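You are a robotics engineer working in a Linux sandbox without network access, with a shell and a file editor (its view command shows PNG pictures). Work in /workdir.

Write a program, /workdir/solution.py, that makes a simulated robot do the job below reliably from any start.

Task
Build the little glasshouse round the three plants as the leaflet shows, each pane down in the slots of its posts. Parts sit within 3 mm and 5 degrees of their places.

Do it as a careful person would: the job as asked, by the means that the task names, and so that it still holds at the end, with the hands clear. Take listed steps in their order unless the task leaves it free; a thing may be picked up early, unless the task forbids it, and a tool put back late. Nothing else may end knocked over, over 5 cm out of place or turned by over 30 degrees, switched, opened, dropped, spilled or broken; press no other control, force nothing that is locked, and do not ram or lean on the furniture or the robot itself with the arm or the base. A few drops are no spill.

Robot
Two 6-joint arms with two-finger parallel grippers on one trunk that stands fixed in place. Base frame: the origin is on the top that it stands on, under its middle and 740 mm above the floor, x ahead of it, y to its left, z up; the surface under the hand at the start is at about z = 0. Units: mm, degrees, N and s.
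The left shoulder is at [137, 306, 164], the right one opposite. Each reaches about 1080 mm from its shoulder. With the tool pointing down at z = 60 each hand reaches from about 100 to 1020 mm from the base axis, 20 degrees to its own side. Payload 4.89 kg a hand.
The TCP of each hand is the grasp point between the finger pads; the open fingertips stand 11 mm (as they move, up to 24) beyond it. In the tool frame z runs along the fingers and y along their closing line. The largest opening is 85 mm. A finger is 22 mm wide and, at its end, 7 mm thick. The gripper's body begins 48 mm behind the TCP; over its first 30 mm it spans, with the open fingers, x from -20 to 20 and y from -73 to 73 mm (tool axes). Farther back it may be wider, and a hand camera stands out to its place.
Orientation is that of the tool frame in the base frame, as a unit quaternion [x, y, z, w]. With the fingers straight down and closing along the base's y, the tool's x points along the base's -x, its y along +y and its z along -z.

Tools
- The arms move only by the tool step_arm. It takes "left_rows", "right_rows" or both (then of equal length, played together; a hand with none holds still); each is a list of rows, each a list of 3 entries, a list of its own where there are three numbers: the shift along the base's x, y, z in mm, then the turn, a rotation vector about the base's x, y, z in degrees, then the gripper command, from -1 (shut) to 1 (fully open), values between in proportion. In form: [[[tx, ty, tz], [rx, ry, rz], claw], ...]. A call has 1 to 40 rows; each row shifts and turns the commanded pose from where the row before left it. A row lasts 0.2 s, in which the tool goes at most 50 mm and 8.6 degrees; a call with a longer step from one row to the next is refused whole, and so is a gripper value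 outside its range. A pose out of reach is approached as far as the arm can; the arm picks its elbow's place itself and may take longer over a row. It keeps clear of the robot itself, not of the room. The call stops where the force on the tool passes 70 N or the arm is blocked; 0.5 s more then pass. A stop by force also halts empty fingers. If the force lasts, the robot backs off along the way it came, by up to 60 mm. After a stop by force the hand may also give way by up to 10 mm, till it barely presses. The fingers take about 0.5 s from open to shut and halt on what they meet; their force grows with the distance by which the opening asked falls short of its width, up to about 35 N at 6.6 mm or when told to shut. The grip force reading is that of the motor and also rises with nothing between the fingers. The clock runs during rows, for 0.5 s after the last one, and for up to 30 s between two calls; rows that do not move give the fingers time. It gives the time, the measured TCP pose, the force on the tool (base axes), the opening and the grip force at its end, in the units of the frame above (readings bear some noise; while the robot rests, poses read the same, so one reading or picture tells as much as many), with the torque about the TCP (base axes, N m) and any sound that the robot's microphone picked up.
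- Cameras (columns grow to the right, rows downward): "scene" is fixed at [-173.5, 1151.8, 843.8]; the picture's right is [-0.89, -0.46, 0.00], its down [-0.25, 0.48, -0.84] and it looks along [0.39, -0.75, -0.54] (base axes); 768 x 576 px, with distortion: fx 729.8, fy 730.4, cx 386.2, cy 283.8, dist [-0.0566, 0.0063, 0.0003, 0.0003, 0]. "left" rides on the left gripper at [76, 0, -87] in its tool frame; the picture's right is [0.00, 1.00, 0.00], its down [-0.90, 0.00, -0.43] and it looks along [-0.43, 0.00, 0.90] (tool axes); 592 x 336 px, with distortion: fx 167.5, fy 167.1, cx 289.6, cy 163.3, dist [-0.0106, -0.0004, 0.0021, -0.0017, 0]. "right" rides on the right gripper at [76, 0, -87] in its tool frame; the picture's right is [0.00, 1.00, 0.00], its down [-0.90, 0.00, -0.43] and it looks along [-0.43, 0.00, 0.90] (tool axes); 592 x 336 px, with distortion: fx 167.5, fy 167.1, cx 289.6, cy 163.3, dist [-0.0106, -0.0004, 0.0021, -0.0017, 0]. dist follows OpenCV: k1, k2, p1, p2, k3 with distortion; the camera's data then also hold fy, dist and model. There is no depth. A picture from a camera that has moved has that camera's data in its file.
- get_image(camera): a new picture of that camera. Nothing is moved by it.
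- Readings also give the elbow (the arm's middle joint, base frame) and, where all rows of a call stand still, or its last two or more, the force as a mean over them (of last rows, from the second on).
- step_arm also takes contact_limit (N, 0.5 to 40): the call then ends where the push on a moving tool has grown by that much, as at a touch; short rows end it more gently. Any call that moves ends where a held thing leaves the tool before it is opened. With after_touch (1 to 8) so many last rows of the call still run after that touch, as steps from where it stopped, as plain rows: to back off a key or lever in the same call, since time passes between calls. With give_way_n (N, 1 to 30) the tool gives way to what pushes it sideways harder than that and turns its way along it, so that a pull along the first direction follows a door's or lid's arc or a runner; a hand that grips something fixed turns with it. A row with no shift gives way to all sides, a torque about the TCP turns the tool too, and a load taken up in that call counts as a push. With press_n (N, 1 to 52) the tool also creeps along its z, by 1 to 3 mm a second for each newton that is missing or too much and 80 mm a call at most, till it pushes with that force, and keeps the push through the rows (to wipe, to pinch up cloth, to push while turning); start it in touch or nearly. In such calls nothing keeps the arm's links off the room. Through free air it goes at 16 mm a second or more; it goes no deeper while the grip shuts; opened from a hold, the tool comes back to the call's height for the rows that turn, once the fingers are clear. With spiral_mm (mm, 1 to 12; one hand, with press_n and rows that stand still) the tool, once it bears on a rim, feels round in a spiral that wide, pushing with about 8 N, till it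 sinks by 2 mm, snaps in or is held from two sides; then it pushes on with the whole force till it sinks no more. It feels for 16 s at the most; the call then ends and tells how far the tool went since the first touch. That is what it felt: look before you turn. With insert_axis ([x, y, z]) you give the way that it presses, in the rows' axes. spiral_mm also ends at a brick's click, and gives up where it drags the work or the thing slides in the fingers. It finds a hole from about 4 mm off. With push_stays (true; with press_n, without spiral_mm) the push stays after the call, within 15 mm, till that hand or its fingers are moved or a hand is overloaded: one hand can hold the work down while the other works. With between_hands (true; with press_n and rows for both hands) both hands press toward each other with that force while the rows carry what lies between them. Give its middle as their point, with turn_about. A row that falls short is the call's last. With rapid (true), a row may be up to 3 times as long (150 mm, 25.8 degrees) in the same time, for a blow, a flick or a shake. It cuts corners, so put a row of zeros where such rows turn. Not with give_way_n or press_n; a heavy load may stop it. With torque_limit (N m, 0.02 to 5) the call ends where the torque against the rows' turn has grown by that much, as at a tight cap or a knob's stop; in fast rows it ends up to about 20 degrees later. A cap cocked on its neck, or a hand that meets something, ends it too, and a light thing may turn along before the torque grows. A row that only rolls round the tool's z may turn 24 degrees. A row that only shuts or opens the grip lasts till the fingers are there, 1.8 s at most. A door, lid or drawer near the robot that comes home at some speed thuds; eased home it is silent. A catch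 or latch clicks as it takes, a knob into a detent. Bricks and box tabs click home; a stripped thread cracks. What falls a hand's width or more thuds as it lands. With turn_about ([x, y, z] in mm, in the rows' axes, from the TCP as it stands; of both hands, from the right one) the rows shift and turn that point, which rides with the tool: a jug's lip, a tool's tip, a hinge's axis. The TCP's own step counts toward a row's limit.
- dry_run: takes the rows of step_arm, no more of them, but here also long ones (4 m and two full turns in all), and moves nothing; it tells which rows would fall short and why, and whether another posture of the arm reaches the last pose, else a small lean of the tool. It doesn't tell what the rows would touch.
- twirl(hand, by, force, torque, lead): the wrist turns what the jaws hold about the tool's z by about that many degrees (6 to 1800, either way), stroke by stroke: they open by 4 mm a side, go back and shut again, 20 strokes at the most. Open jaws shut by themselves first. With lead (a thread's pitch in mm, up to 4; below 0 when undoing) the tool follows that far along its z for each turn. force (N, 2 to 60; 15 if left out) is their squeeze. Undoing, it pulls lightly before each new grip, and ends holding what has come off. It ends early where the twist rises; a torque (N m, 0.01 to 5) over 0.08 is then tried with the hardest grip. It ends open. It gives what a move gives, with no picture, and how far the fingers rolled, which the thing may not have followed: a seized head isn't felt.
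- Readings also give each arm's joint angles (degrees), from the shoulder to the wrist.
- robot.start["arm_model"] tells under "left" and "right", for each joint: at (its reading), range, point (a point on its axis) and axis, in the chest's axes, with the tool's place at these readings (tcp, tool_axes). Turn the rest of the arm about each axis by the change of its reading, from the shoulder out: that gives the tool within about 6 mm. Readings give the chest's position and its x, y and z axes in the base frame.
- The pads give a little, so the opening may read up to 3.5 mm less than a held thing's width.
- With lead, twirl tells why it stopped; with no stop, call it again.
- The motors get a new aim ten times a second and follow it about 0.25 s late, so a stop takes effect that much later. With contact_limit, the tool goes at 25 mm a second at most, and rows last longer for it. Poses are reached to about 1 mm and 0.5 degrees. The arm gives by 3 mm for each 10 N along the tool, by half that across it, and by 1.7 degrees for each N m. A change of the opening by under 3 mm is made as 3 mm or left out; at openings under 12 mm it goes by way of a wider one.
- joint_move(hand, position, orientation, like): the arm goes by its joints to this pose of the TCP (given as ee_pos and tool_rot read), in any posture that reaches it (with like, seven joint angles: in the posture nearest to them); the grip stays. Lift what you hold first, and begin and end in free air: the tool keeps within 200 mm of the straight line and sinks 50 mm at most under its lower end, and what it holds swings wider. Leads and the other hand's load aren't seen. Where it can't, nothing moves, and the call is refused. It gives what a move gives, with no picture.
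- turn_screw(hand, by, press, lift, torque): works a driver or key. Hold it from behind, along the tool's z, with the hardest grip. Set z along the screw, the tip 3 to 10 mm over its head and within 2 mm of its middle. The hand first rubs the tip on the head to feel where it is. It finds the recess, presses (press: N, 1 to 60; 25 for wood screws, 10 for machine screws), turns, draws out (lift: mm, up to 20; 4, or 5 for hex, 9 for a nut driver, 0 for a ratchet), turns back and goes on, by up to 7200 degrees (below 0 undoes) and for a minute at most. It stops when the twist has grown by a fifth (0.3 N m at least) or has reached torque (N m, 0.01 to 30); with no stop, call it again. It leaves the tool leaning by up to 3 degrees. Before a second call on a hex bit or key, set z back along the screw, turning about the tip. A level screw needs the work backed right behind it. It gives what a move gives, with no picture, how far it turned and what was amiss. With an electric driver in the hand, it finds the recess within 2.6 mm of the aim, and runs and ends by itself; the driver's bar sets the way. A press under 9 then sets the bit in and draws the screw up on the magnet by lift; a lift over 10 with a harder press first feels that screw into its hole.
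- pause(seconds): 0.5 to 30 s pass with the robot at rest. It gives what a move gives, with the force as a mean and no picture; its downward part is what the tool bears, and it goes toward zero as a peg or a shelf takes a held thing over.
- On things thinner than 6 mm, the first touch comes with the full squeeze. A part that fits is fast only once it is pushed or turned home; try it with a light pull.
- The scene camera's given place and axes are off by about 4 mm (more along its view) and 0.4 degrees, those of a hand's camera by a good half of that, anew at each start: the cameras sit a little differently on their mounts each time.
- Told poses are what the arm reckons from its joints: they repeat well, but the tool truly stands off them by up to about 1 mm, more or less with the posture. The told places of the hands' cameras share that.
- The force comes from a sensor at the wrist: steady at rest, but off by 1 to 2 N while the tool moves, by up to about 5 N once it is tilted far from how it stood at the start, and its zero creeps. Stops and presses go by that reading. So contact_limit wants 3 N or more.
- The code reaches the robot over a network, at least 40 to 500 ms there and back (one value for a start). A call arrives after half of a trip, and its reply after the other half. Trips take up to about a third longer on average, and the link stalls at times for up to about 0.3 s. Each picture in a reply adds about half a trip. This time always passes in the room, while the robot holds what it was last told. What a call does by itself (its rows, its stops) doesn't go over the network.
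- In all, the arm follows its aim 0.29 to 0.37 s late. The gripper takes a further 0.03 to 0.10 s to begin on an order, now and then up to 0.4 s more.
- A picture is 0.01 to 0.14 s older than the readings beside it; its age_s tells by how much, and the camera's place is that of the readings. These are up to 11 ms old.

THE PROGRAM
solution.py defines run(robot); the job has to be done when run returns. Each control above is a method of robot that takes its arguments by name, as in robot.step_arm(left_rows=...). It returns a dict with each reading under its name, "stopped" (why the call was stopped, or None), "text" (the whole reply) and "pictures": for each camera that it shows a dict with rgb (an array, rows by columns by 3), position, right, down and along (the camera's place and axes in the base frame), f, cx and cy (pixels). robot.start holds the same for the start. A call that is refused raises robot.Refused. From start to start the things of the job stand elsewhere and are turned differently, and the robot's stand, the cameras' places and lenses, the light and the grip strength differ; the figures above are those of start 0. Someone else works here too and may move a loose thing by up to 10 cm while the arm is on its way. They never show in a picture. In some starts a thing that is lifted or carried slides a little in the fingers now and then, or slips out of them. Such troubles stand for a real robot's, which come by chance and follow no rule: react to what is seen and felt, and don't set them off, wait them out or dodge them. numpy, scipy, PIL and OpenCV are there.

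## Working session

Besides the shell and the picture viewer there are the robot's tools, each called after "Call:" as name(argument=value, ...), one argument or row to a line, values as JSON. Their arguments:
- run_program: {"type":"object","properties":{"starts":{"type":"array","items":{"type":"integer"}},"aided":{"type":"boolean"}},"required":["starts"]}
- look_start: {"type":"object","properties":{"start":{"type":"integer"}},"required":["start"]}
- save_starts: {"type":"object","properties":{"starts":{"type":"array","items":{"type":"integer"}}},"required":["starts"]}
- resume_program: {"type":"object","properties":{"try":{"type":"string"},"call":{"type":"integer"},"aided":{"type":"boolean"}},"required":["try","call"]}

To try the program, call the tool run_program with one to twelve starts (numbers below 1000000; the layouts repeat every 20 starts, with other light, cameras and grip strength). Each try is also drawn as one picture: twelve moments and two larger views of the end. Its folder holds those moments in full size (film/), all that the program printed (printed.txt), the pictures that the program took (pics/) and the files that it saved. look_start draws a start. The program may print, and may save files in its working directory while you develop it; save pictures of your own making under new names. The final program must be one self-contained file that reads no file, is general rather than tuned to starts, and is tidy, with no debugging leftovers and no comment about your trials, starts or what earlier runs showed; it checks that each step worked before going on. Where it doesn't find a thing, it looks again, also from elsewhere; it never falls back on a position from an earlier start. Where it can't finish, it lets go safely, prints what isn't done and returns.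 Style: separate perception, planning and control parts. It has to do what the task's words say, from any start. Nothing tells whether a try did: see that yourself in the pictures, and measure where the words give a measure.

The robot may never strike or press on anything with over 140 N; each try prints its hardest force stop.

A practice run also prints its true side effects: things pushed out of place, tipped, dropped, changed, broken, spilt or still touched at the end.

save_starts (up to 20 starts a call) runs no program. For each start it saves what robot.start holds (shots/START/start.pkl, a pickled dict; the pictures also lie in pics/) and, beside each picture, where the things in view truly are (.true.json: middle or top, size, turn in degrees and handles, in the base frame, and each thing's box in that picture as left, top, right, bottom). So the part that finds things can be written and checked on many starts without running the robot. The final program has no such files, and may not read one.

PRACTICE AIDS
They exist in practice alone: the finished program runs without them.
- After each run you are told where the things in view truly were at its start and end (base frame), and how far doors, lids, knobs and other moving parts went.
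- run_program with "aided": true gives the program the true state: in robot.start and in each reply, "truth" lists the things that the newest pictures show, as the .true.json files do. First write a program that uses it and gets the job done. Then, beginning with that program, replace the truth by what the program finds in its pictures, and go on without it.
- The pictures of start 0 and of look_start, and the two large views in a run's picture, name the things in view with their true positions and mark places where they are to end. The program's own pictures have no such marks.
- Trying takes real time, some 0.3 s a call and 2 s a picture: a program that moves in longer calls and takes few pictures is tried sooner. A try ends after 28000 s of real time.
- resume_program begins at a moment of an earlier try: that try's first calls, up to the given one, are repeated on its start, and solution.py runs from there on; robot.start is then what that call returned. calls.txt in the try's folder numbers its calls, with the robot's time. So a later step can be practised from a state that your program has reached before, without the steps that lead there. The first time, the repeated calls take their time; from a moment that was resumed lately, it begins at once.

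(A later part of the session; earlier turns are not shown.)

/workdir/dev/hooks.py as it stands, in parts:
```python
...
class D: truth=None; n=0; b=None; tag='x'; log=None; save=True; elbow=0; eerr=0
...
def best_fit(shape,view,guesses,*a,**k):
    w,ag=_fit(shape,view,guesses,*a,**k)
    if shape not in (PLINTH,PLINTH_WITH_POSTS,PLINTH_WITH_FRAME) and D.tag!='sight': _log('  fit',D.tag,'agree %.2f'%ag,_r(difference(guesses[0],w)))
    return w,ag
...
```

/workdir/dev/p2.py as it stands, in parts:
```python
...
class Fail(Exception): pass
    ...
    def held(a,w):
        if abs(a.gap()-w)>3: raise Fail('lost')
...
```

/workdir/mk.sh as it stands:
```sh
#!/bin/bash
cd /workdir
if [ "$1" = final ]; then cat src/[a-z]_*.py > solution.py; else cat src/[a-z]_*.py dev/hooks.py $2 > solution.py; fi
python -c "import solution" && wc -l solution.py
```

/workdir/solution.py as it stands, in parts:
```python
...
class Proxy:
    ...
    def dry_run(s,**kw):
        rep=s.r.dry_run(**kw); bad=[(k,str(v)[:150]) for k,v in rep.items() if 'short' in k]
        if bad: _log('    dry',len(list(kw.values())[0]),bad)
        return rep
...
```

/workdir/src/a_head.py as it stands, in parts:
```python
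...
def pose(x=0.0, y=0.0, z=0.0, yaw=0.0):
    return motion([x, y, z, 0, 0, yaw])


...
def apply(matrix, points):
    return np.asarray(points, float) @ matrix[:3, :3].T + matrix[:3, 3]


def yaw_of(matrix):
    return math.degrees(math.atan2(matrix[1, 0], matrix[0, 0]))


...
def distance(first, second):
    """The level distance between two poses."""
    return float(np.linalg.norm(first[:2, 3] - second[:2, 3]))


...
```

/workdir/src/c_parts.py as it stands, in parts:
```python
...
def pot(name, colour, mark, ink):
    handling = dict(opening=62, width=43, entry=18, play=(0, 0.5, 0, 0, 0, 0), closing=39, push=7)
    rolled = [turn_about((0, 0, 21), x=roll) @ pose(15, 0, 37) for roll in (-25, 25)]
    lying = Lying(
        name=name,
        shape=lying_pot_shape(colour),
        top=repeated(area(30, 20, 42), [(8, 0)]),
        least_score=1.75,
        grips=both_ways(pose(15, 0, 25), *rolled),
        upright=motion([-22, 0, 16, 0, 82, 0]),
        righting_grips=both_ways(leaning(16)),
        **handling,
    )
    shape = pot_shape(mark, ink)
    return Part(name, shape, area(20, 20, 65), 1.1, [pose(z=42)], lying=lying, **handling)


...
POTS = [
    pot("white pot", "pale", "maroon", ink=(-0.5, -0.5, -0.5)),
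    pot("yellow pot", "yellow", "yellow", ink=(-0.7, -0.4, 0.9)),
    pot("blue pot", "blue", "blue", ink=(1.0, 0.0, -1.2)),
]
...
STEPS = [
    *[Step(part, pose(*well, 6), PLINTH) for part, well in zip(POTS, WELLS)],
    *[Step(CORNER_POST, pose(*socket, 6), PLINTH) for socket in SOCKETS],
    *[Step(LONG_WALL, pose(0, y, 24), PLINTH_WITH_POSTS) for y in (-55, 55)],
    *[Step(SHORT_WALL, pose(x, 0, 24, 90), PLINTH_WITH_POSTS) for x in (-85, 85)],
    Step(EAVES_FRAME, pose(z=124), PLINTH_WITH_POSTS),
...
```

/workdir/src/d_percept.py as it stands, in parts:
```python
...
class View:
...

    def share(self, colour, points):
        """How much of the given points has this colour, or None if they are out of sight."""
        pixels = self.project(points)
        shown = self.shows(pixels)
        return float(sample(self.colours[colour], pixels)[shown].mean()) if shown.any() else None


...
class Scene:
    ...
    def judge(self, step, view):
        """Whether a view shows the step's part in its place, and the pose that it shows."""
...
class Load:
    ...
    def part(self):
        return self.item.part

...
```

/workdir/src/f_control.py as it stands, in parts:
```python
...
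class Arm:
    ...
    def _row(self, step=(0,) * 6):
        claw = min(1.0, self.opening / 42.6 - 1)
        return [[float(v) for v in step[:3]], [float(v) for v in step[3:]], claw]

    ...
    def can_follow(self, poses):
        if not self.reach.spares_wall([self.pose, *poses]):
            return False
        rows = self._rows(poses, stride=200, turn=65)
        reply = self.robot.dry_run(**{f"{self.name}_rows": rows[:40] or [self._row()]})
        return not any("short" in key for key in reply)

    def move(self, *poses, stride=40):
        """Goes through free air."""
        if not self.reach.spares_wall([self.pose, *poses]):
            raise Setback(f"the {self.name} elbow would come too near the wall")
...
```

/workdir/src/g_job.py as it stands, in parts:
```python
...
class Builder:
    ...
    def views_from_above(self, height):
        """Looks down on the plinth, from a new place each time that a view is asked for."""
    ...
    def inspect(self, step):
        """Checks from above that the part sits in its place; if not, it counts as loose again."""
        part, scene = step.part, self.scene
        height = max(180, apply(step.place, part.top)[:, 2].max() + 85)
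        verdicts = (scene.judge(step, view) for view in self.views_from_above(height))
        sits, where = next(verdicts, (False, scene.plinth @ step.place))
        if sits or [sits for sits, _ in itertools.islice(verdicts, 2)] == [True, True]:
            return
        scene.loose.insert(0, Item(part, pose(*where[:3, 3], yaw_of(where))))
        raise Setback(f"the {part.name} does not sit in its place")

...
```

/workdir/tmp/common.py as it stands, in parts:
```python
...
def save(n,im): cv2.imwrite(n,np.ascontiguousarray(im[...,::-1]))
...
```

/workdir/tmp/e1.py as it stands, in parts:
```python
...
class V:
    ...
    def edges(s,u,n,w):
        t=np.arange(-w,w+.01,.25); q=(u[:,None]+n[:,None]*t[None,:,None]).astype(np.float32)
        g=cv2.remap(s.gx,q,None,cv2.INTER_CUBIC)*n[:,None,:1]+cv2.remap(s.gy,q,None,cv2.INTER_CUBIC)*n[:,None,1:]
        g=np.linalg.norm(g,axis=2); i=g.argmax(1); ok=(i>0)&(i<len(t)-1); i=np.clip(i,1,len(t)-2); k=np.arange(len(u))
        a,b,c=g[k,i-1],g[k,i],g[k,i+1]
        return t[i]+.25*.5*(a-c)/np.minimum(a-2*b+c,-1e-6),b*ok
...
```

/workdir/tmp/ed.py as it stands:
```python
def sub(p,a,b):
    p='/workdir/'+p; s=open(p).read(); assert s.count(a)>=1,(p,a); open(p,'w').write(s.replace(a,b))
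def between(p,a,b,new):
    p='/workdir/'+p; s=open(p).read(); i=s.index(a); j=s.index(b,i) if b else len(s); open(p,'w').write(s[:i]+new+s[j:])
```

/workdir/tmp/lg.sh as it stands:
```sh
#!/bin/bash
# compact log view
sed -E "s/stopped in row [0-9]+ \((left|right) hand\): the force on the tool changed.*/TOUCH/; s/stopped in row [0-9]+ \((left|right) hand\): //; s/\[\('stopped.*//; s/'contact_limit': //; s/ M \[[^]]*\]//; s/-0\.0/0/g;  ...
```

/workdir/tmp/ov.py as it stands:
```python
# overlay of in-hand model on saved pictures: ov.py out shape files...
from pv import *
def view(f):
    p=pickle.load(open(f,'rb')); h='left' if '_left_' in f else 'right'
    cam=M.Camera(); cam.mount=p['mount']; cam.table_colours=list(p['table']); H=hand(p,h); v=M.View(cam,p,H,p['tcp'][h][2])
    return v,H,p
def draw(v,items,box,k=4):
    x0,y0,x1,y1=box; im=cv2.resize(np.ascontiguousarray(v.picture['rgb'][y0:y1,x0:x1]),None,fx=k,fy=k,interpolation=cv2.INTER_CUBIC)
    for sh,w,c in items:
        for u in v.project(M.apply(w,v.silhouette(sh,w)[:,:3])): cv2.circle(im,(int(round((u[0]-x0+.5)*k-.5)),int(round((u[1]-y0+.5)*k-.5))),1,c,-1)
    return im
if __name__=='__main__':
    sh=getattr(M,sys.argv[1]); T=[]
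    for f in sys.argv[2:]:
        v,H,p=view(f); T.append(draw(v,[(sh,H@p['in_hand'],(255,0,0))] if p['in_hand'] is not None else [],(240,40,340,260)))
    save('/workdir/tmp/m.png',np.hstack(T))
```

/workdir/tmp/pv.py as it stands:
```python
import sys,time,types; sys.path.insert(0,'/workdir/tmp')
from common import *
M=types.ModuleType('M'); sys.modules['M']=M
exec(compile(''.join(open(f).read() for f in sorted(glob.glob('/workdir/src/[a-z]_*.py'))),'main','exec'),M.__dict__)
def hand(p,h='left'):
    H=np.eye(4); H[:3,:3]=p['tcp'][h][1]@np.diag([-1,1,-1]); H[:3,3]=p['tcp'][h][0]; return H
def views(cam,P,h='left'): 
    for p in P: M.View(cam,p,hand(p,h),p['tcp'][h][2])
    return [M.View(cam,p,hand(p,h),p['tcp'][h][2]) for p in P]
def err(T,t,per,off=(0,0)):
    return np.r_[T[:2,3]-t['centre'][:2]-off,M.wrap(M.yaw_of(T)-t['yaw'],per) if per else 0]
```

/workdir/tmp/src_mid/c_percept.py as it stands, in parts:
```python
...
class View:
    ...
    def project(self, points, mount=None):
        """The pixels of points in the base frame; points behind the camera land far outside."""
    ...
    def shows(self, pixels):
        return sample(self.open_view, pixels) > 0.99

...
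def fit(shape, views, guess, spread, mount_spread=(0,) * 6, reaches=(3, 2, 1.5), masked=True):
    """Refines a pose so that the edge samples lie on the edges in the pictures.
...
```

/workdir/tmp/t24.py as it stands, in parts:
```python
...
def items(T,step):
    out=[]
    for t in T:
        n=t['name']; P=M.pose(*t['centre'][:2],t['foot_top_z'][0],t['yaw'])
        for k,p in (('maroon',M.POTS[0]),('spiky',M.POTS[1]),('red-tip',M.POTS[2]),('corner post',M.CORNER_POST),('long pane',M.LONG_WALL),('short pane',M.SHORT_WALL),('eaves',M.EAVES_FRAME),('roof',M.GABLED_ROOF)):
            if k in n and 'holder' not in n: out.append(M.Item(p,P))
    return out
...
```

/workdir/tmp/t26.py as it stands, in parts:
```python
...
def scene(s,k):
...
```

```bash
cd /workdir && tmp/lg.sh 028_start204 130 | grep -v dry | grep -B14 -A3 "SETBACK" | grep -v "plinth held" | head -90
```

```text
STEP 5 corner post left t 299.5
  sight moved 0.5 err [0 0.6 1.1]
  sight moved 3.3 err [0.4 0.2 3.8]
  fit held agree 0.58 [0 0.5 1.7 0 0 0]
  fit held agree 0.84 [-0.8 0 0 0 0 0]
  AIM corner post err [1.4 -0.3 -1.2] 0.2 tilt 1 in_hand [-0.8 0.5 -99.3 0 0 0]
    call l t 337.3 {8.0} [367.8 -20.4 106.8] F [0.4 1.2 0.5] gap 19.8 TOUCH
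  plinth done True [-0.1 0.1 0] err [0.2 0.7 0.2]
  fit done agree 0.55 [0.4 -0.3 10.6 0 0 -0.3]
  plinth done True [0.2 0 0] err [0 0.5 0.2]
  fit done agree 0.58 [0.6 -0.9 1.5 0 0 0.5]
  plinth done True [-0.1 -0.3 0] err [-0.2 0.7 0.2]
  fit done agree 0.00 [0 0 0 0 0 0]
  SETBACK the corner post does not sit in its place
STEP 5 corner post left t 349.7
  sight moved 5.8 err [-3.5 3.2 1.4]
  sight moved 4.0 err [-6.3 4.1 0.2]
--
  fit held agree 0.00 [0 0 0 0 0 0]
  AIM corner post err [8.4 0.8 2.4] 0.1 tilt 0 in_hand [-1.0 0.3 -114.5 0 0 -0.2]
    call l t 451.9 {8.0} [367.1 -19.0 135.8] F [-0.2 0.5 0.3] gap 19.8 TOUCH
  fit held agree 0.42 [0 0 0.1 0 0 0]
  fit held agree 0.00 [0 0 0 0 0 0]
  AIM corner post err [7.8 0.8 3.0] 0.0 tilt 1 in_hand [-1.1 0.3 -114.4 0 0 -0.2]
    call l t 460.0 {8.0} [369.4 -18.2 135.8] F [-0.1 1.2 0.7] gap 19.8 TOUCH
  fit held agree 0.40 [0 0 -0.2 0 0 -0.1]
  fit held agree 0.00 [0 0 0 0 0 0]
  AIM corner post err [7.9 0.2 2.7] 0.1 tilt 1 in_hand [-1.1 0.3 -114.5 0 0 -0.2]
    call l t 471.6 {8.0} [366.2 -22.4 135.8] F [-0.2 1.0 0.1] gap 19.8 TOUCH
  SETBACK the corner post does not go into its seat
  AIM corner post err [7.9 1.0 3.2] 0.6 tilt 1 in_hand [-1.1 0.3 -114.5 0 0 -0.2]
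    call l t 486.5 {8.0} [361.7 -16.5 123.3] F [-0.1 1.0 -0.5] gap 19.8  
    call l t 488.1 {5} [361.1 -16.6 117.7] F [0 1.1 -0.2] gap 19.8 TOUCH
```

```bash
cd /workdir && tmp/lg.sh 028_start207 130 | grep -v dry | sed -n '/STEP 1/,/STEP 2/p' | grep -v "fit held" | head -60
```

```text
STEP 1 yellow pot left t 122.0
  sight moved 0.8 err [-1.8 1.1 0]
  sight moved 1.7 err [-0.1 0.8 0]
  fit grip agree 0.50 [0 -0.1 0 0 0 0]
  AIM yellow pot err [-3.9 0.1 -13.3] 0 tilt 0 in_hand [0 -0.1 -42.0 0 0 0]
    call l t 167.6 {7} [238.6 45.1 77.5] F [0.4 0.7 -0.6] gap 43.2 TOUCH
  AIM yellow pot err [-3.5 -0.1 -12.9] 0 tilt 0 in_hand [0 -0.1 -42.0 0 0 0]
    call l t 179.2 {7} [239.1 45.7 69.1] F [0.2 0.3 -0.7] gap 43.2 TOUCH
  AIM yellow pot err [-3.4 -0.5 -12.5] 0 tilt 0 in_hand [0 -0.1 -42.0 0 0 0]
    call l t 192.1 {7} [240.3 45.8 61.0] F [2.2 -0.7 0.4] gap 43.2 TOUCH
  AIM yellow pot err [-3.9 0.2 -13.0] 0 tilt 0 in_hand [0 -0.1 -42.0 0 0 0]
    call l t 203.0 {7} [237.1 45.3 78.8] F [-0.7 0 0.2] gap 43.2 TOUCH
  AIM yellow pot err [-3.5 -0.7 -13.5] 0 tilt 0 in_hand [0 -0.1 -42.0 0 0 0]
    call l t 215.2 {7} [239.9 46.5 64.6] F [2.2 -1.5 -1.6] gap 43.2 TOUCH
  AIM yellow pot err [-3.5 0 -13.0] 0 tilt 0 in_hand [0 -0.1 -42.0 0 0 0]
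    call l t 227.8 {7} [239.8 45.3 62.3] F [2.9 0.9 -1.5] gap 43.2 TOUCH
  AIM yellow pot err [-3.6 0 -13.2] 0 tilt 0 in_hand [0 -0.1 -42.0 0 0 0]
    call l t 240.6 {7} [240.5 45.7 60.9] F [-0.5 0.6 0.6] gap 43.2 TOUCH
  AIM yellow pot err [-3.6 -0.3 -12.7] 0 tilt 0 in_hand [0 -0.1 -42.0 0 0 0]
    call l t 251.4 {7} [236.5 44.7 78.7] F [-1.3 0.3 -0.1] gap 43.2 TOUCH
  AIM yellow pot err [-3.3 0.1 -12.9] 0 tilt 0 in_hand [0 -0.1 -42.0 0 0 0]
    call l t 261.3 {7} [240.1 46.5 63.7] F [1.5 -0.9 0.1] gap 43.2 TOUCH
  AIM yellow pot err [-3.9 -0.8 -12.4] 0 tilt 0 in_hand [0 -0.1 -42.0 0 0 0]
    call l t 272.1 {7} [238.5 42.3 78.6] F [-1.2 0 1.3] gap 43.2 TOUCH
  SETBACK the yellow pot does not go into its seat
  AIM yellow pot err [-0.8 -2.1 -13.0] 0 tilt 0 in_hand [0 -0.1 -42.0 0 0 0]
    call l t 287.6 {7} [511.0 355.4 54.8] F [-0.4 0.3 0.5] gap 43.2 TOUCH
    call l t 293.4 {5} [510.5 355.3 54.8] F [-0.8 0.2 0.6] gap 43.2 TOUCH
STEP 1 yellow pot left t 296.7
  plinth x True [-0.2 0.1 0] err [-0.9 -0.5 0.3]
  sight moved 0.8 err [-1.1 -0.4 0]
  sight moved 1.1 err [-0.1 -0.1 0]
  fit grip agree 0.50 [-0.3 -0.3 0 0 0 0]
  AIM yellow pot err [-1.1 0.3 0] 0 tilt 0 in_hand [-0.3 -0.3 -42.0 0 0 0]
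    call l t 344.8 {7} [238.5 45.6 48.2] F [-0.7 -0.1 1.2] gap 43.6 TOUCH
  plinth done True [0 0.1 0] err [-1.0 -0.4 0.3]
  fit done agree 0.50 [-0.6 -0.2 0 0 0 0]
  DONE yellow pot true [-1.0 0.1 0] 0 tilt 0
STEP 2 blue pot left t 352.5
STEP 10 short pane left t 780.5
  sight moved 12.3 err [4.0 -0.2 -0.1]
  sight moved 0.5 err [4.0 0.2 0.1]
  fit grip agree 0.75 [-1.3 0.1 0 0 0 -0.1]
  plinth held True [0.2 0.3 -0.1] err [-0.6 0.1 0.2]
  AIM short pane err [-0.1 -0.4 -1.0] -0.3 tilt 0 in_hand [-1.3 -0.1 -90 0 0 0.1]
    call l t 823.2 {5} [322.7 54.1 165.1] F [-0.9 -0.2 -1.5] gap 4.0  
    call l t 829.5 {5} [323.0 54.2 114.4] F [-0.2 -0.4 0.7] gap 4.0 TOUCH
  plinth done True [-0.3 -0.2 0.1] err [-0.9 -0.1 0.3]
  fit done agree 0.49 [0.5 -0.1 -1.9 0 0 -0.2]
  DONE short pane true [0.3 1.5 0] 0.0 tilt 0
STEP 11 eaves frame left t 836.8
  sight moved 1.9 err [-0.4 0.4 -0.3]
  sight moved 0.9 err [0.3 0.2 -0.2]
  fit grip agree 0.52 [0.5 0.7 0 0 0 0.3]
    call l t 862.6 {} [178.4 -167.0 50.2] F [-1.2 0.2 0.1] gap 0.0 the held thing left the tool; the commanded pose is now the  
  SETBACK a part has slipped out of the fingers
STEP 11 eaves frame left t 865.7
  survey [('roof' [484 -164 0 75]) ('eave' [170 -220 0 173])] leaflet [585 -85 0 0] wall -600.0
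  sight moved 1.3 err [-1.2 0.1 -0.2]
  sight moved 1.0 err [-0.4 0 -0.1]
```

```bash
cd /workdir/tmp && cat > t33.py <<'EOF'
from ov import *
K={'maroon':0,'spiky':1,'red-tip':2}
fs=sorted(glob.glob('/workdir/runs/0[012]*/x*_0[0-2]held.pkl')); R=[]; seen=set()
for f in fs:
    try: v,H,p=view(f)
    except Exception as e: continue
    if not p.get('truth') or p['in_hand'] is None: continue
    L=[t for t in p['truth'] if np.hypot(*(H[:2,3]-t['centre'][:2]))<15 and any(k in t['name'] for k in K) and t['centre'][2]>50]
    if not L: continue
    t=L[0]; part=M.POTS[[K[k] for k in K if k in t['name']][0]]
    tz=t['foot_top_z'][0]-H[2,3]; T=np.linalg.inv(H)@M.pose(*t['centre'][:2],t['foot_top_z'][0])
    g=[H@M.pose(z=z)@p['in_hand'] for z in (0,-4,-8,-12)]
    w,a=M.best_fit(part.shape,v,g,(0,.5,5,0,0,0)); w0,a0=M.best_fit(part.shape,v,g[:1],(0,.5,0,0,0,0))
    R.append((tz,(np.linalg.inv(H)@w)[2,3],a,a0,T[0,3],t['tilt'],f[14:],part.name))
A=np.array([r[:6] for r in R]); e=A[:,1]-A[:,0]
print(len(A),'err pct',np.percentile(e,[0,5,50,95,100]).round(1),'agree',np.percentile(A[:,2],[0,5,50,100]).round(2))
for r in R:
    if r[0]<-44.5 or abs(r[1]-r[0])>2.5: print(np.round(r[:6],2),*r[6:])
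EOF
python t33.py | head -50; cd /workdir; ls runs/028_start204/*_05*.pkl | head -12 | xargs -n1 basename | tr '\n' ' '
```

```text
188 err pct [-5.6 -3.6  0.2  1.3  1.8] agree [0.1  0.21 0.47 0.7 ]
[-47.6  -47.97   0.45   0.11  -2.5    0.  ] 014_start24/x015_left_00held.pkl white pot
[-47.9  -48.72   0.48   0.26  -2.24   0.  ] 014_start24/x025_left_02held.pkl blue pot
[-45.8  -44.82   0.57   0.1    4.73   0.  ] 015_start50/x045_left_02held.pkl blue pot
[-46.5  -47.     0.52   0.05  -1.32   1.  ] 016_start54/x023_left_02held.pkl blue pot
[-46.3  -46.61   0.48   0.     1.41   0.  ] 019_start41/x018_left_01held.pkl yellow pot
[-55.3  -59.99   0.42   0.    -3.16   0.  ] 028_start207/x018_left_01held.pkl yellow pot
[-54.9  -60.01   0.4    0.    -2.77   0.  ] 028_start207/x019_left_01held.pkl yellow pot
[-54.5  -60.1    0.44   0.    -2.6    0.  ] 028_start207/x020_left_01held.pkl yellow pot
[-55.   -60.22   0.36   0.    -3.16   0.  ] 028_start207/x021_left_01held.pkl yellow pot
[-55.5  -60.1    0.4    0.    -2.76   0.  ] 028_start207/x022_left_01held.pkl yellow pot
[-55.   -60.05   0.4    0.    -2.75   0.  ] 028_start207/x023_left_01held.pkl yellow pot
[-55.2  -59.63   0.44   0.    -2.86   0.  ] 028_start207/x024_left_01held.pkl yellow pot
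[-54.7  -59.65   0.36   0.    -2.9    0.  ] 028_start207/x025_left_01held.pkl yellow pot
[-54.9  -59.97   0.4    0.    -2.55   0.  ] 028_start207/x026_left_01held.pkl yellow pot
[-54.4  -59.93   0.52   0.    -3.15   0.  ] 028_start207/x027_left_01held.pkl yellow pot
x034_left_05sight.pkl x035_left_05sight.pkl x036_left_05held.pkl x037_left_05done.pkl x038_left_05done.pkl x039_left_05done.pkl x040_left_05sight.pkl x041_left_05sight.pkl x042_left_05held.pkl x043_left_05held.pkl x044_left_05held.pkl x045_left_05held.pkl 
```

```bash
cd /workdir/tmp && cat > t33.py <<'EOF'
from ov import *
K={'maroon':0,'spiky':1,'red-tip':2}
fs=sorted(glob.glob('/workdir/runs/0[012]*/x*_0[0-2]held.pkl')); D=[]
for f in fs:
    try: v,H,p=view(f)
    except Exception as e: continue
    if not p.get('truth') or p['in_hand'] is None: continue
    L=[t for t in p['truth'] if np.hypot(*(H[:2,3]-t['centre'][:2]))<15 and any(k in t['name'] for k in K) and t['centre'][2]>50]
    if not L: continue
    t=L[0]; part=M.POTS[[K[k] for k in K if k in t['name']][0]]
    T=np.linalg.inv(H)@M.pose(*t['centre'][:2],t['foot_top_z'][0]); D.append((v,H,p,part,T,f[14:]))
for sp in ((0,.5,5,0,0,0),(1,.5,5,0,0,0),(2,.5,5,0,0,0)):
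    R=[]
    for v,H,p,part,T,f in D:
        g=[H@M.pose(z=z)@p['in_hand'] for z in (0,-4,-8,-12)]
        w,a=M.best_fit(part.shape,v,g,sp); w=np.linalg.inv(H)@w
        if a<.3: w=p['in_hand']
        R.append((T[2,3],w[2,3]-T[2,3],w[0,3]-T[0,3],p['in_hand'][0,3]-T[0,3],a))
    A=np.array(R); s=A[:,0]<-44.5
    print(sp,'still: z',np.percentile(A[~s,1],[0,5,50,95,100]).round(1),'x',np.percentile(A[~s,2],[0,5,50,95,100]).round(1),'x before',np.percentile(A[~s,3],[0,5,50,95,100]).round(1))
    print('   slid z',A[s,1].round(1)[:8],'x',A[s,2].round(1)[:8],'before',A[s,3].round(1)[:8],A[s,4].round(2)[:8])
EOF
python t33.py
cat > t34.py <<'EOF'
from ov import *
T=[]
for n in (37,38,39):
    v,H,p=view('/workdir/runs/028_start204/x0%d_left_05done.pkl'%n)
    t=min([t for t in p['truth'] if t['name']=='corner post'],key=lambda t:np.hypot(t['centre'][0]-367,t['centre'][1]+20)); print(t['centre'],H[:3,3].round(),M.yaw_of(H))
    P=M.pose(367,-20,6,-34); u=v.project(M.apply(P,[(0,0,126)]))[0].astype(int); print(u)
    x0,y0=np.clip(u-40,0,(592-80,336-80))
    T.append(draw(v,[(M.POST,P,(255,0,0))],(x0,y0,x0+80,y0+80),5))
save('m.png',np.hstack(T))
EOF
python t34.py
```

```text
(0, 0.5, 5, 0, 0, 0) still: z [-1.9 -0.9  0.3  1.4  1.8] x [-5.  -4.5  0.3  1.5  2.1] x before [-5.  -4.5  0.3  1.5  2.1]
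   slid z [-0.4 -0.8  1.  -0.5 -0.3 -4.7 -5.1 -5.6] x [ 1.9  1.6 -4.8  1.  -0.3  3.1  2.7  2.6] before [ 1.9  1.6 -4.8  1.  -0.3  3.1  2.7  2.6] [0.45 0.48 0.57 0.52 0.48 0.42 0.4  0.44]
(1, 0.5, 5, 0, 0, 0) still: z [-3.1 -0.6  0.6  2.7  3.5] x [-5.  -4.5  0.1  1.4  1.7] x before [-5.  -4.5  0.3  1.5  2.1]
   slid z [ 1.6 -0.2  1.3  0.   0.3 -3.7 -4.  -4.5] x [ 0.9  1.2 -5.1  0.7 -0.7  2.6  2.2  2. ] before [ 1.9  1.6 -4.8  1.  -0.3  3.1  2.7  2.6] [0.55 0.48 0.57 0.52 0.48 0.42 0.46 0.42]
(2, 0.5, 5, 0, 0, 0) still: z [-3.4 -0.8  0.9  4.2  5.6] x [-5.  -4.5 -0.4  1.4  2. ] x before [-5.  -4.5  0.3  1.5  2.1]
   slid z [ 3.4 -0.4  1.5 -0.2  1.3 -0.5 -1.  -0.8] x [-0.2  1.3 -5.3  0.8 -1.3  1.   0.6  0.1] before [ 1.9  1.6 -4.8  1.  -0.3  3.1  2.7  2.6] [0.68 0.48 0.57 0.52 0.5  0.46 0.46 0.48]
[367.0, -20.0, 69.0] [307. -82. 217.] -33.96943302429785
[363 171]
[367.0, -20.0, 69.0] [299. -91. 217.] -51.07964405895324
[379 148]
[367.0, -20.0, 69.0] [274. -59. 217.] -34.07916517291871
[357 199]
```

View /workdir/tmp/m.png

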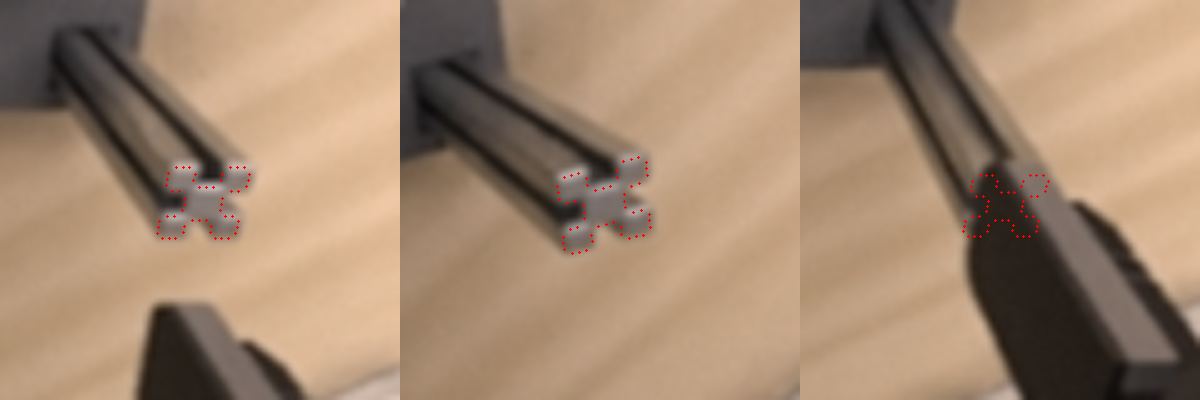

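```bash
cd /workdir/tmp && cat > t35.py <<'EOF'
from ov import *
import collections,itertools
K={'maroon':M.POTS[0],'spiky':M.POTS[1],'red-tip':M.POTS[2],'corner post':M.CORNER_POST,'long pane':M.LONG_WALL,'short pane':M.SHORT_WALL,'eaves':M.EAVES_FRAME,'roof':M.GABLED_ROOF}
def bf(shape,v,gs,sp,bonus):
    F=[M.fit(shape,[v],g,sp) for g in gs]; k=int(np.argmax([f[2]+bonus*(i==0) for i,f in enumerate(F)])); return F[k][0],F[k][2]
R=collections.defaultdict(list)
fs=sorted(glob.glob('/workdir/runs/0[12][58]*/x*done.pkl'))
for f in fs:
    v,H,p=view(f); k=p['step']
    if k<3 or not p.get('truth'): continue
    part=M.STEPS[k].part; name=[n for n in K if K[n] is part][0]
    for st in M.STEPS:
        if st.part is not part: continue
        place=p['plinth']@st.place
        L=[t for t in p['truth'] if name in t['name'] and np.hypot(*(place[:2,3]-t['centre'][:2]))<3 and abs(t['foot_top_z'][0]-place[2,3])<1.5]
        if not L: continue
        vis=v.shows(v.project(M.apply(place,part.shape.edges[:,:3]))).mean()
        tilt=2 if part.covers else 0; row=[vis]
        for dz in (0,part.entry if part.entry<30 else 18):
            pl=place@M.pose(z=-dz); F=[M.fit(part.shape,[v],pl@M.pose(z=z),(2,2,5,tilt,tilt,2)) for z in (0,6,12,18)]
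            for bonus in (0,.1,.2):
                w,_,a=F[int(np.argmax([f[2]+bonus*(i==0) for i,f in enumerate(F)]))]
                raised=(M.apply(w,part.top)-M.apply(pl,part.top))[:,2].max()
                row.append(a>=.25 and M.distance(w,pl)<3.5 and raised<min(part.slack,10))
        R[name].append(row)
for n,r in R.items():
    r=np.array(r,float); g=r[:,0]>.6
    print(n,len(r),'visible',g.sum(),'seated->sits',r[g,1:4].mean(0).round(3),'raised->sits',r[g,4:].mean(0).round(3),'| hidden: vis',np.sort(r[~g,0]).round(1)[-8:],r[~g,1].mean() if (~g).any() else '', 'vis pct',np.percentile(r[:,0],[5,25,50]).round(2))
EOF
time python t35.py
```

```text
corner post 227 visible 224 seated->sits [0.991 0.996 1.   ] raised->sits [0.022 0.04  0.165] | hidden: vis [0.  0.  0.4] 0.3333333333333333 vis pct [1. 1. 1.]
long pane 63 visible 63 seated->sits [1. 1. 1.] raised->sits [0.111 0.111 0.111] | hidden: vis []  vis pct [1. 1. 1.]
short pane 63 visible 63 seated->sits [1. 1. 1.] raised->sits [0. 0. 0.] | hidden: vis []  vis pct [1. 1. 1.]
eaves 19 visible 19 seated->sits [1. 1. 1.] raised->sits [0. 0. 0.] | hidden: vis []  vis pct [0.82 0.87 0.88]
roof 19 visible 19 seated->sits [1. 1. 1.] raised->sits [0. 0. 0.] | hidden: vis []  vis pct [1. 1. 1.]
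real	1m6.452s
user	1m6.007s
sys	0m0.364s
```

```bash
cd /workdir/tmp && python - <<'EOF'
s=open('t33.py').read()
s=s.replace("for sp in ((0,.5,5,0,0,0),(1,.5,5,0,0,0),(2,.5,5,0,0,0)):","for sp,xs,bonus in (((1,.5,5,0,0,0),(0,-4,4),0),((1,.5,5,0,0,0),(0,-4,4),.1),((1,.5,3,0,0,0),(0,-4,4),.1),((.5,.5,3,0,0,0),(0,-4,4),.1)):")
s=s.replace("g=[H@M.pose(z=z)@p['in_hand'] for z in (0,-4,-8,-12)]","g=[H@M.pose(x=x,z=z)@p['in_hand'] for z in (0,-4,-8,-12) for x in xs]")
s=s.replace("w,a=M.best_fit(part.shape,v,g,sp);","F=[M.fit(part.shape,[v],q,sp) for q in g]; w,_,a=F[int(np.argmax([f[2]+bonus*(i==0) for i,f in enumerate(F)]))];")
s=s.replace("s=A[:,0]<-44.5","s=(A[:,0]<-44.5)|(abs(A[:,3])>2.5)").replace("[:8]","[[0,1,2,3,4,5,6,7,8,12,13,14,16,-1]]")
open('t36.py','w').write(s+"print([(d[5],np.round(d[4][[0,2],3],1).tolist()) for d,k in zip(D,s) if k][:16])")
EOF
python t36.py
```

```text
(1, 0.5, 5, 0, 0, 0) still: z [-7.5 -6.5  0.4  3.   5.7] x [-3.4 -1.3  0.4  4.6  6.1] x before [-1.3 -0.6  0.4  1.6  2.1]
   slid z [ 6.1  6.2 -3.4 -4.1 -3.6 -3.7 -3.8 -3.5 -4.2 -0.8  0.5 -0.2  0.5  2. ] x [-1.8 -2.3  0.1 -0.1 -0.3 -0.6 -0.  -0.4 -0.1 -0.2 -5.  -4.7 -4.6 -0.8] before [ 1.9  1.6 -4.2 -4.5 -4.6 -4.8 -4.5 -4.8 -4.4 -4.  -5.  -4.7 -4.6  3.1] [0.63 0.63 0.36 0.41 0.41 0.45 0.41 0.41 0.45 0.33 0.15 0.19 0.19 0.59]
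(1, 0.5, 5, 0, 0, 0) still: z [-6.8 -0.7  0.6  2.8  3.5] x [-1.8 -1.3  0.2  1.5  5.7] x before [-1.3 -0.6  0.4  1.6  2.1]
   slid z [ 6.1  6.2 -3.4 -4.1 -3.6 -3.7 -3.8 -3.5 -4.2 -0.8  0.5 -0.2  0.5  2. ] x [-1.8 -2.3  0.1 -0.1 -0.3 -0.6 -0.  -0.4 -0.1 -0.2 -5.  -4.7 -4.6 -0.8] before [ 1.9  1.6 -4.2 -4.5 -4.6 -4.8 -4.5 -4.8 -4.4 -4.  -5.  -4.7 -4.6  3.1] [0.63 0.63 0.36 0.41 0.41 0.45 0.41 0.41 0.45 0.33 0.15 0.15 0.1  0.59]
(1, 0.5, 3, 0, 0, 0) still: z [-7.  -0.6  0.6  2.5  3.4] x [-1.7 -1.2  0.2  1.5  5.8] x before [-1.3 -0.6  0.4  1.6  2.1]
   slid z [ 4.8  6.2 -3.3 -4.  -3.6 -3.6 -3.7 -3.4 -4.1 -0.8  0.5 -0.2  0.5  1.8] x [-1.1 -2.3  0.1 -0.2 -0.3 -0.6 -0.1 -0.4 -0.1 -0.2 -5.  -4.7 -4.6 -0.7] before [ 1.9  1.6 -4.2 -4.5 -4.6 -4.8 -4.5 -4.8 -4.4 -4.  -5.  -4.7 -4.6  3.1] [0.63 0.63 0.36 0.41 0.41 0.45 0.41 0.41 0.45 0.33 0.1  0.15 0.15 0.59]
(0.5, 0.5, 3, 0, 0, 0) still: z [-7.6 -1.1  0.4  1.7  5.4] x [-3.  -0.6  0.4  1.6  6.1] x before [-1.3 -0.6  0.4  1.6  2.1]
   slid z [ 5.9  6.3 -3.2 -3.8 -3.4 -3.5 -3.4 -3.2 -3.9 -0.9  0.5 -0.2  0.5  2. ] x [-1.8 -2.4 -0.1 -0.4 -0.5 -0.8 -0.4 -0.6 -0.3 -0.1 -5.  -4.7 -4.6 -0.8] before [ 1.9  1.6 -4.2 -4.5 -4.6 -4.8 -4.5 -4.8 -4.4 -4.  -5.  -4.7 -4.6  3.1] [0.63 0.63 0.32 0.41 0.36 0.45 0.36 0.45 0.41 0.33 0.1  0.15 0.15 0.59]
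[('014_start24/x015_left_00held.pkl', [-2.5, -47.6]), ('014_start24/x025_left_02held.pkl', [-2.2, -47.9]), ('015_start50/x013_left_00held.pkl', [4.3, -43.4]), ('015_start50/x014_left_00held.pkl', [4.6, -42.7]), ('015_start50/x015_left_00held.pkl', [4.6, -43.0]), ('015_start50/x016_left_00held.pkl', [4.9, -42.8]), ('015_start50/x017_left_00held.pkl', [4.6, -42.8]), ('015_start50/x018_left_00held.pkl', [4.8, -43.1]), ('015_start50/x019_left_00held.pkl', [4.5, -42.3]), ('015_start50/x020_left_00held.pkl', [5.0, -42.9]), ('015_start50/x021_left_00held.pkl', [4.3, -42.2]), ('015_start50/x022_left_00held.pkl', [4.0, -42.6]), ('015_start50/x027_left_00held.pkl', [4.0, -42.3]), ('015_start50/x032_left_01held.pkl', [5.0, -42.5]), ('015_start50/x033_left_01held.pkl', [4.7, -41.8]), ('015_start50/x034_left_01held.pkl', [4.4, -42.8])]
```

```bash
cd /workdir/tmp && python - <<'EOF'
from ed import *
sub('src/c_parts.py',"play=(0, 0.5, 0, 0, 0, 0), closing=39","play=(0, 0.5, 5, 0, 0, 0), closing=39")
sub('src/d_percept.py','''    def share(self, colour, points):''','''    def shows_most_of(self, shape, where):
        return self.shows(self.project(apply(where, shape.edges[:, :3]))).mean() > 0.6

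    def share(self, colour, points):''')
sub('src/g_job.py','''        part, scene = step.part, self.scene
        height = max(180, apply(step.place, part.top)[:, 2].max() + 85)
        verdicts = (scene.judge(step, view) for view in self.views_from_above(height))
        sits, where = next(verdicts, (False, scene.plinth @ step.place))
''','''        part, scene, place = step.part, self.scene, self.scene.plinth @ step.place
        views = self.views_from_above(max(180, apply(place, part.top)[:, 2].max() + 85))
        verdicts = (scene.judge(step, view) for view in views if view.shows_most_of(part.shape, place))
        sits, where = next(verdicts, (False, place))
''')
EOF
cat > t37.py <<'EOF'
from ov import *
r=[]
for f in sorted(glob.glob('/workdir/runs/0[12][58]*/x*_0[0-2]done.pkl')):
    v,H,p=view(f); st=M.STEPS[p['step']]; r.append(v.shows(v.project(M.apply(p['plinth']@st.place,st.part.shape.edges[:,:3]))).mean())
print(len(r),np.sort(r)[:6].round(2))
EOF
python t37.py; cd /workdir; tmp/lg.sh 028_start201 130 | grep -v "dry\|plinth\|sight" | sed -n '/STEP 11/,/STEP 12/p' | head -30; ./mk.sh dev; awk 'length>105' src/*.py
```

```text
67 [1. 1. 1. 1. 1. 1.]
STEP 11 eaves frame left t 604.6
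  fit grip agree 0.85 [-0.1 0.3 0 0 0 -0.1]
  fit held agree 0.29 [-11.7 0.3 -4.3 -0.5 44.6 0.1]
  fit held agree 0.80 [-5.9 -0.1 -8.1 0.1 29.2 -0.1]
  SETBACK the eaves frame has swung round in the fingers
  AIM eaves frame err [1.9 -1.4 -34.7] -0.7 tilt 11 in_hand [-0.1 55.3 -25.5 0 0 -0.1]
    call l t 643.1 {} [182.7 -300.1 71.5] F [-0.4 0.4 0.6] gap 0.0 the held thing left the tool; the commanded pose is now the 
STEP 11 eaves frame left t 645.7
  survey [('roof' [442 -306 0 93]) ('eave' [250 -328 0 71])] leaflet [535 -190 0 0] wall -650.0
  fit grip agree 0.43 [0.1 -0.2 0 0 0 -0.3]
    call l t 690.3 {} [197.5 -309.3 51.4] F [-0.7 0 0] gap 0.0 the held thing left the tool; the commanded pose is now the  
  SETBACK a part has slipped out of the fingers
STEP 11 eaves frame left t 693.1
  survey [('roof' [442 -306 0 93]) ('eave' [248 -326 0 71])] leaflet [535 -190 0 0] wall -650.0
  fit grip agree 0.49 [0 -0.2 0 0 0 -0.1]
  fit held agree 0.77 [-3.5 0.6 -0.9 -0.1 19.9 0.2]
  fit held agree 0.88 [-3.0 0 0.8 0.1 20.1 -0.1]
  AIM eaves frame err [0.9 -0.4 0.3] 0.1 tilt 0 in_hand [-0.4 55.4 -26.9 0 0 0]
    call l t 760.0 {8.0} [241.5 -21.9 149.6] F [-0.2 0.4 1.3] gap 11.9 TOUCH
  fit done agree 0.80 [-0.4 0 -1.3 -0.2 -0.2 0.4]
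  DONE eaves frame true [1.0 0.1 0] 0.0 tilt 0
STEP 12 roof left t 765.9
1705 solution.py
```

```bash
cd /workdir && for r in runs/0{08,09,11,13,15,16,17,18,19,20,25,28}_*; do [ -f $r/log.txt ] && awk -v r=$(basename $r) '/^STEP/{p=$3" "$4} /left the tool/{ match($0,/\[[-0-9., ]*\]/); print r,p,"SLIP",substr($0,RSTART,RLENGTH)} /SETBACK.*swung/{print r,p,"SWING"}' $r/log.txt; done; ls -d runs/0{08,09,11,13,15,16,17,18,19,20,25,28}_* | wc -l; grep -l . runs/018*/printed.txt | xargs grep -h Setback | sort | uniq -c
```

```text
013_start23 blue pot SLIP [452.7, -53.9, 264.9]
013_start23 blue pot SLIP 
015_start55 yellow pot SLIP [474.4, 293.6, 265.1]
015_start55 yellow pot SLIP 
016_start50 eaves frame SWING
016_start52 eaves frame SWING
016_start52 eaves frame SWING
016_start54 long pane SLIP [340.6, 409.1, 250.6]
019_start41 corner post SLIP [474.7, 186.3, 243.9]
019_start41 long pane SLIP [367.8, 246.5, 219.7]
019_start41 eaves frame SWING
019_start41 eaves frame SWING
019_start76 white pot SLIP [379.6, 122.5, 117.4]
028_start201 eaves frame SWING
028_start201 eaves frame SLIP [182.7, -300.1, 71.5]
028_start201 eaves frame SLIP [197.5, -309.3, 51.4]
028_start207 eaves frame SLIP [178.4, -167.0, 50.2]
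73
      1 Setback: a part has slipped out of the fingers.
     12 Setback: neither arm reaches the short pane.
     11 Setback: no corner post is in sight.
      1 Setback: the corner post is not where it was.
      1 Setback: the eaves frame has been moved.
      3 Setback: the eaves frame has swung round in the fingers.
      1 Setback: the fingers met something on their way to the eaves frame.
      1 Setback: the short pane has been moved.
      1 Setback: the white pot has been moved.
```

```bash
cd /workdir/tmp && python - <<'EOF'
from ed import *
sub('src/f_control.py','''        reply = self.robot.dry_run(**{f"{self.name}_rows": rows[:40] or [self._row()]})
        return not any("short" in key for key in reply)
''','''        try:
            reply = self.robot.dry_run(**{f"{self.name}_rows": rows[:40] or [self._row()]})
        except self.robot.Refused:
            return False
        return not any("short" in key for key in reply)
''')
EOF
cd /workdir && ./mk.sh final && python - <<'EOF'
import ast,re,collections
src=open('/workdir/solution.py').read(); t=ast.parse(src)
names=collections.Counter(re.findall(r'[A-Za-z_]\w*',src))
defs=set()
for n in ast.walk(t):
    if isinstance(n,(ast.FunctionDef,ast.ClassDef)): defs.add(n.name); 
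    if isinstance(n,ast.Name) and isinstance(n.ctx,ast.Store): defs.add(n.id)
    if isinstance(n,ast.Attribute) and isinstance(n.ctx,ast.Store): defs.add(n.attr)
    if isinstance(n,ast.alias): defs.add(n.asname or n.name)
    if isinstance(n,ast.arg): defs.add(n.arg)
print('used once:',[d for d in defs if names[d]<2])
for f in ast.walk(t):
    if isinstance(f,ast.FunctionDef):
        st={n.id for n in ast.walk(f) if isinstance(n,ast.Name) and isinstance(n.ctx,ast.Store)}|{a.arg for a in f.args.args}
        ld={n.id for n in ast.walk(f) if isinstance(n,ast.Name) and isinstance(n.ctx,ast.Load)}
        if st-ld-{'_','self'}: print(f.name,st-ld)
print(re.findall(r'.*(?:trial|debug|truth|open\(|start \d|layout|pickle).*',src))
EOF
grep -n '"wood"\|"brass"\|"dark"\|"maroon"\|"metal"\|"pale"' solution.py | wc -l
```

```text
1614 solution.py
used once: []
[]
18
```

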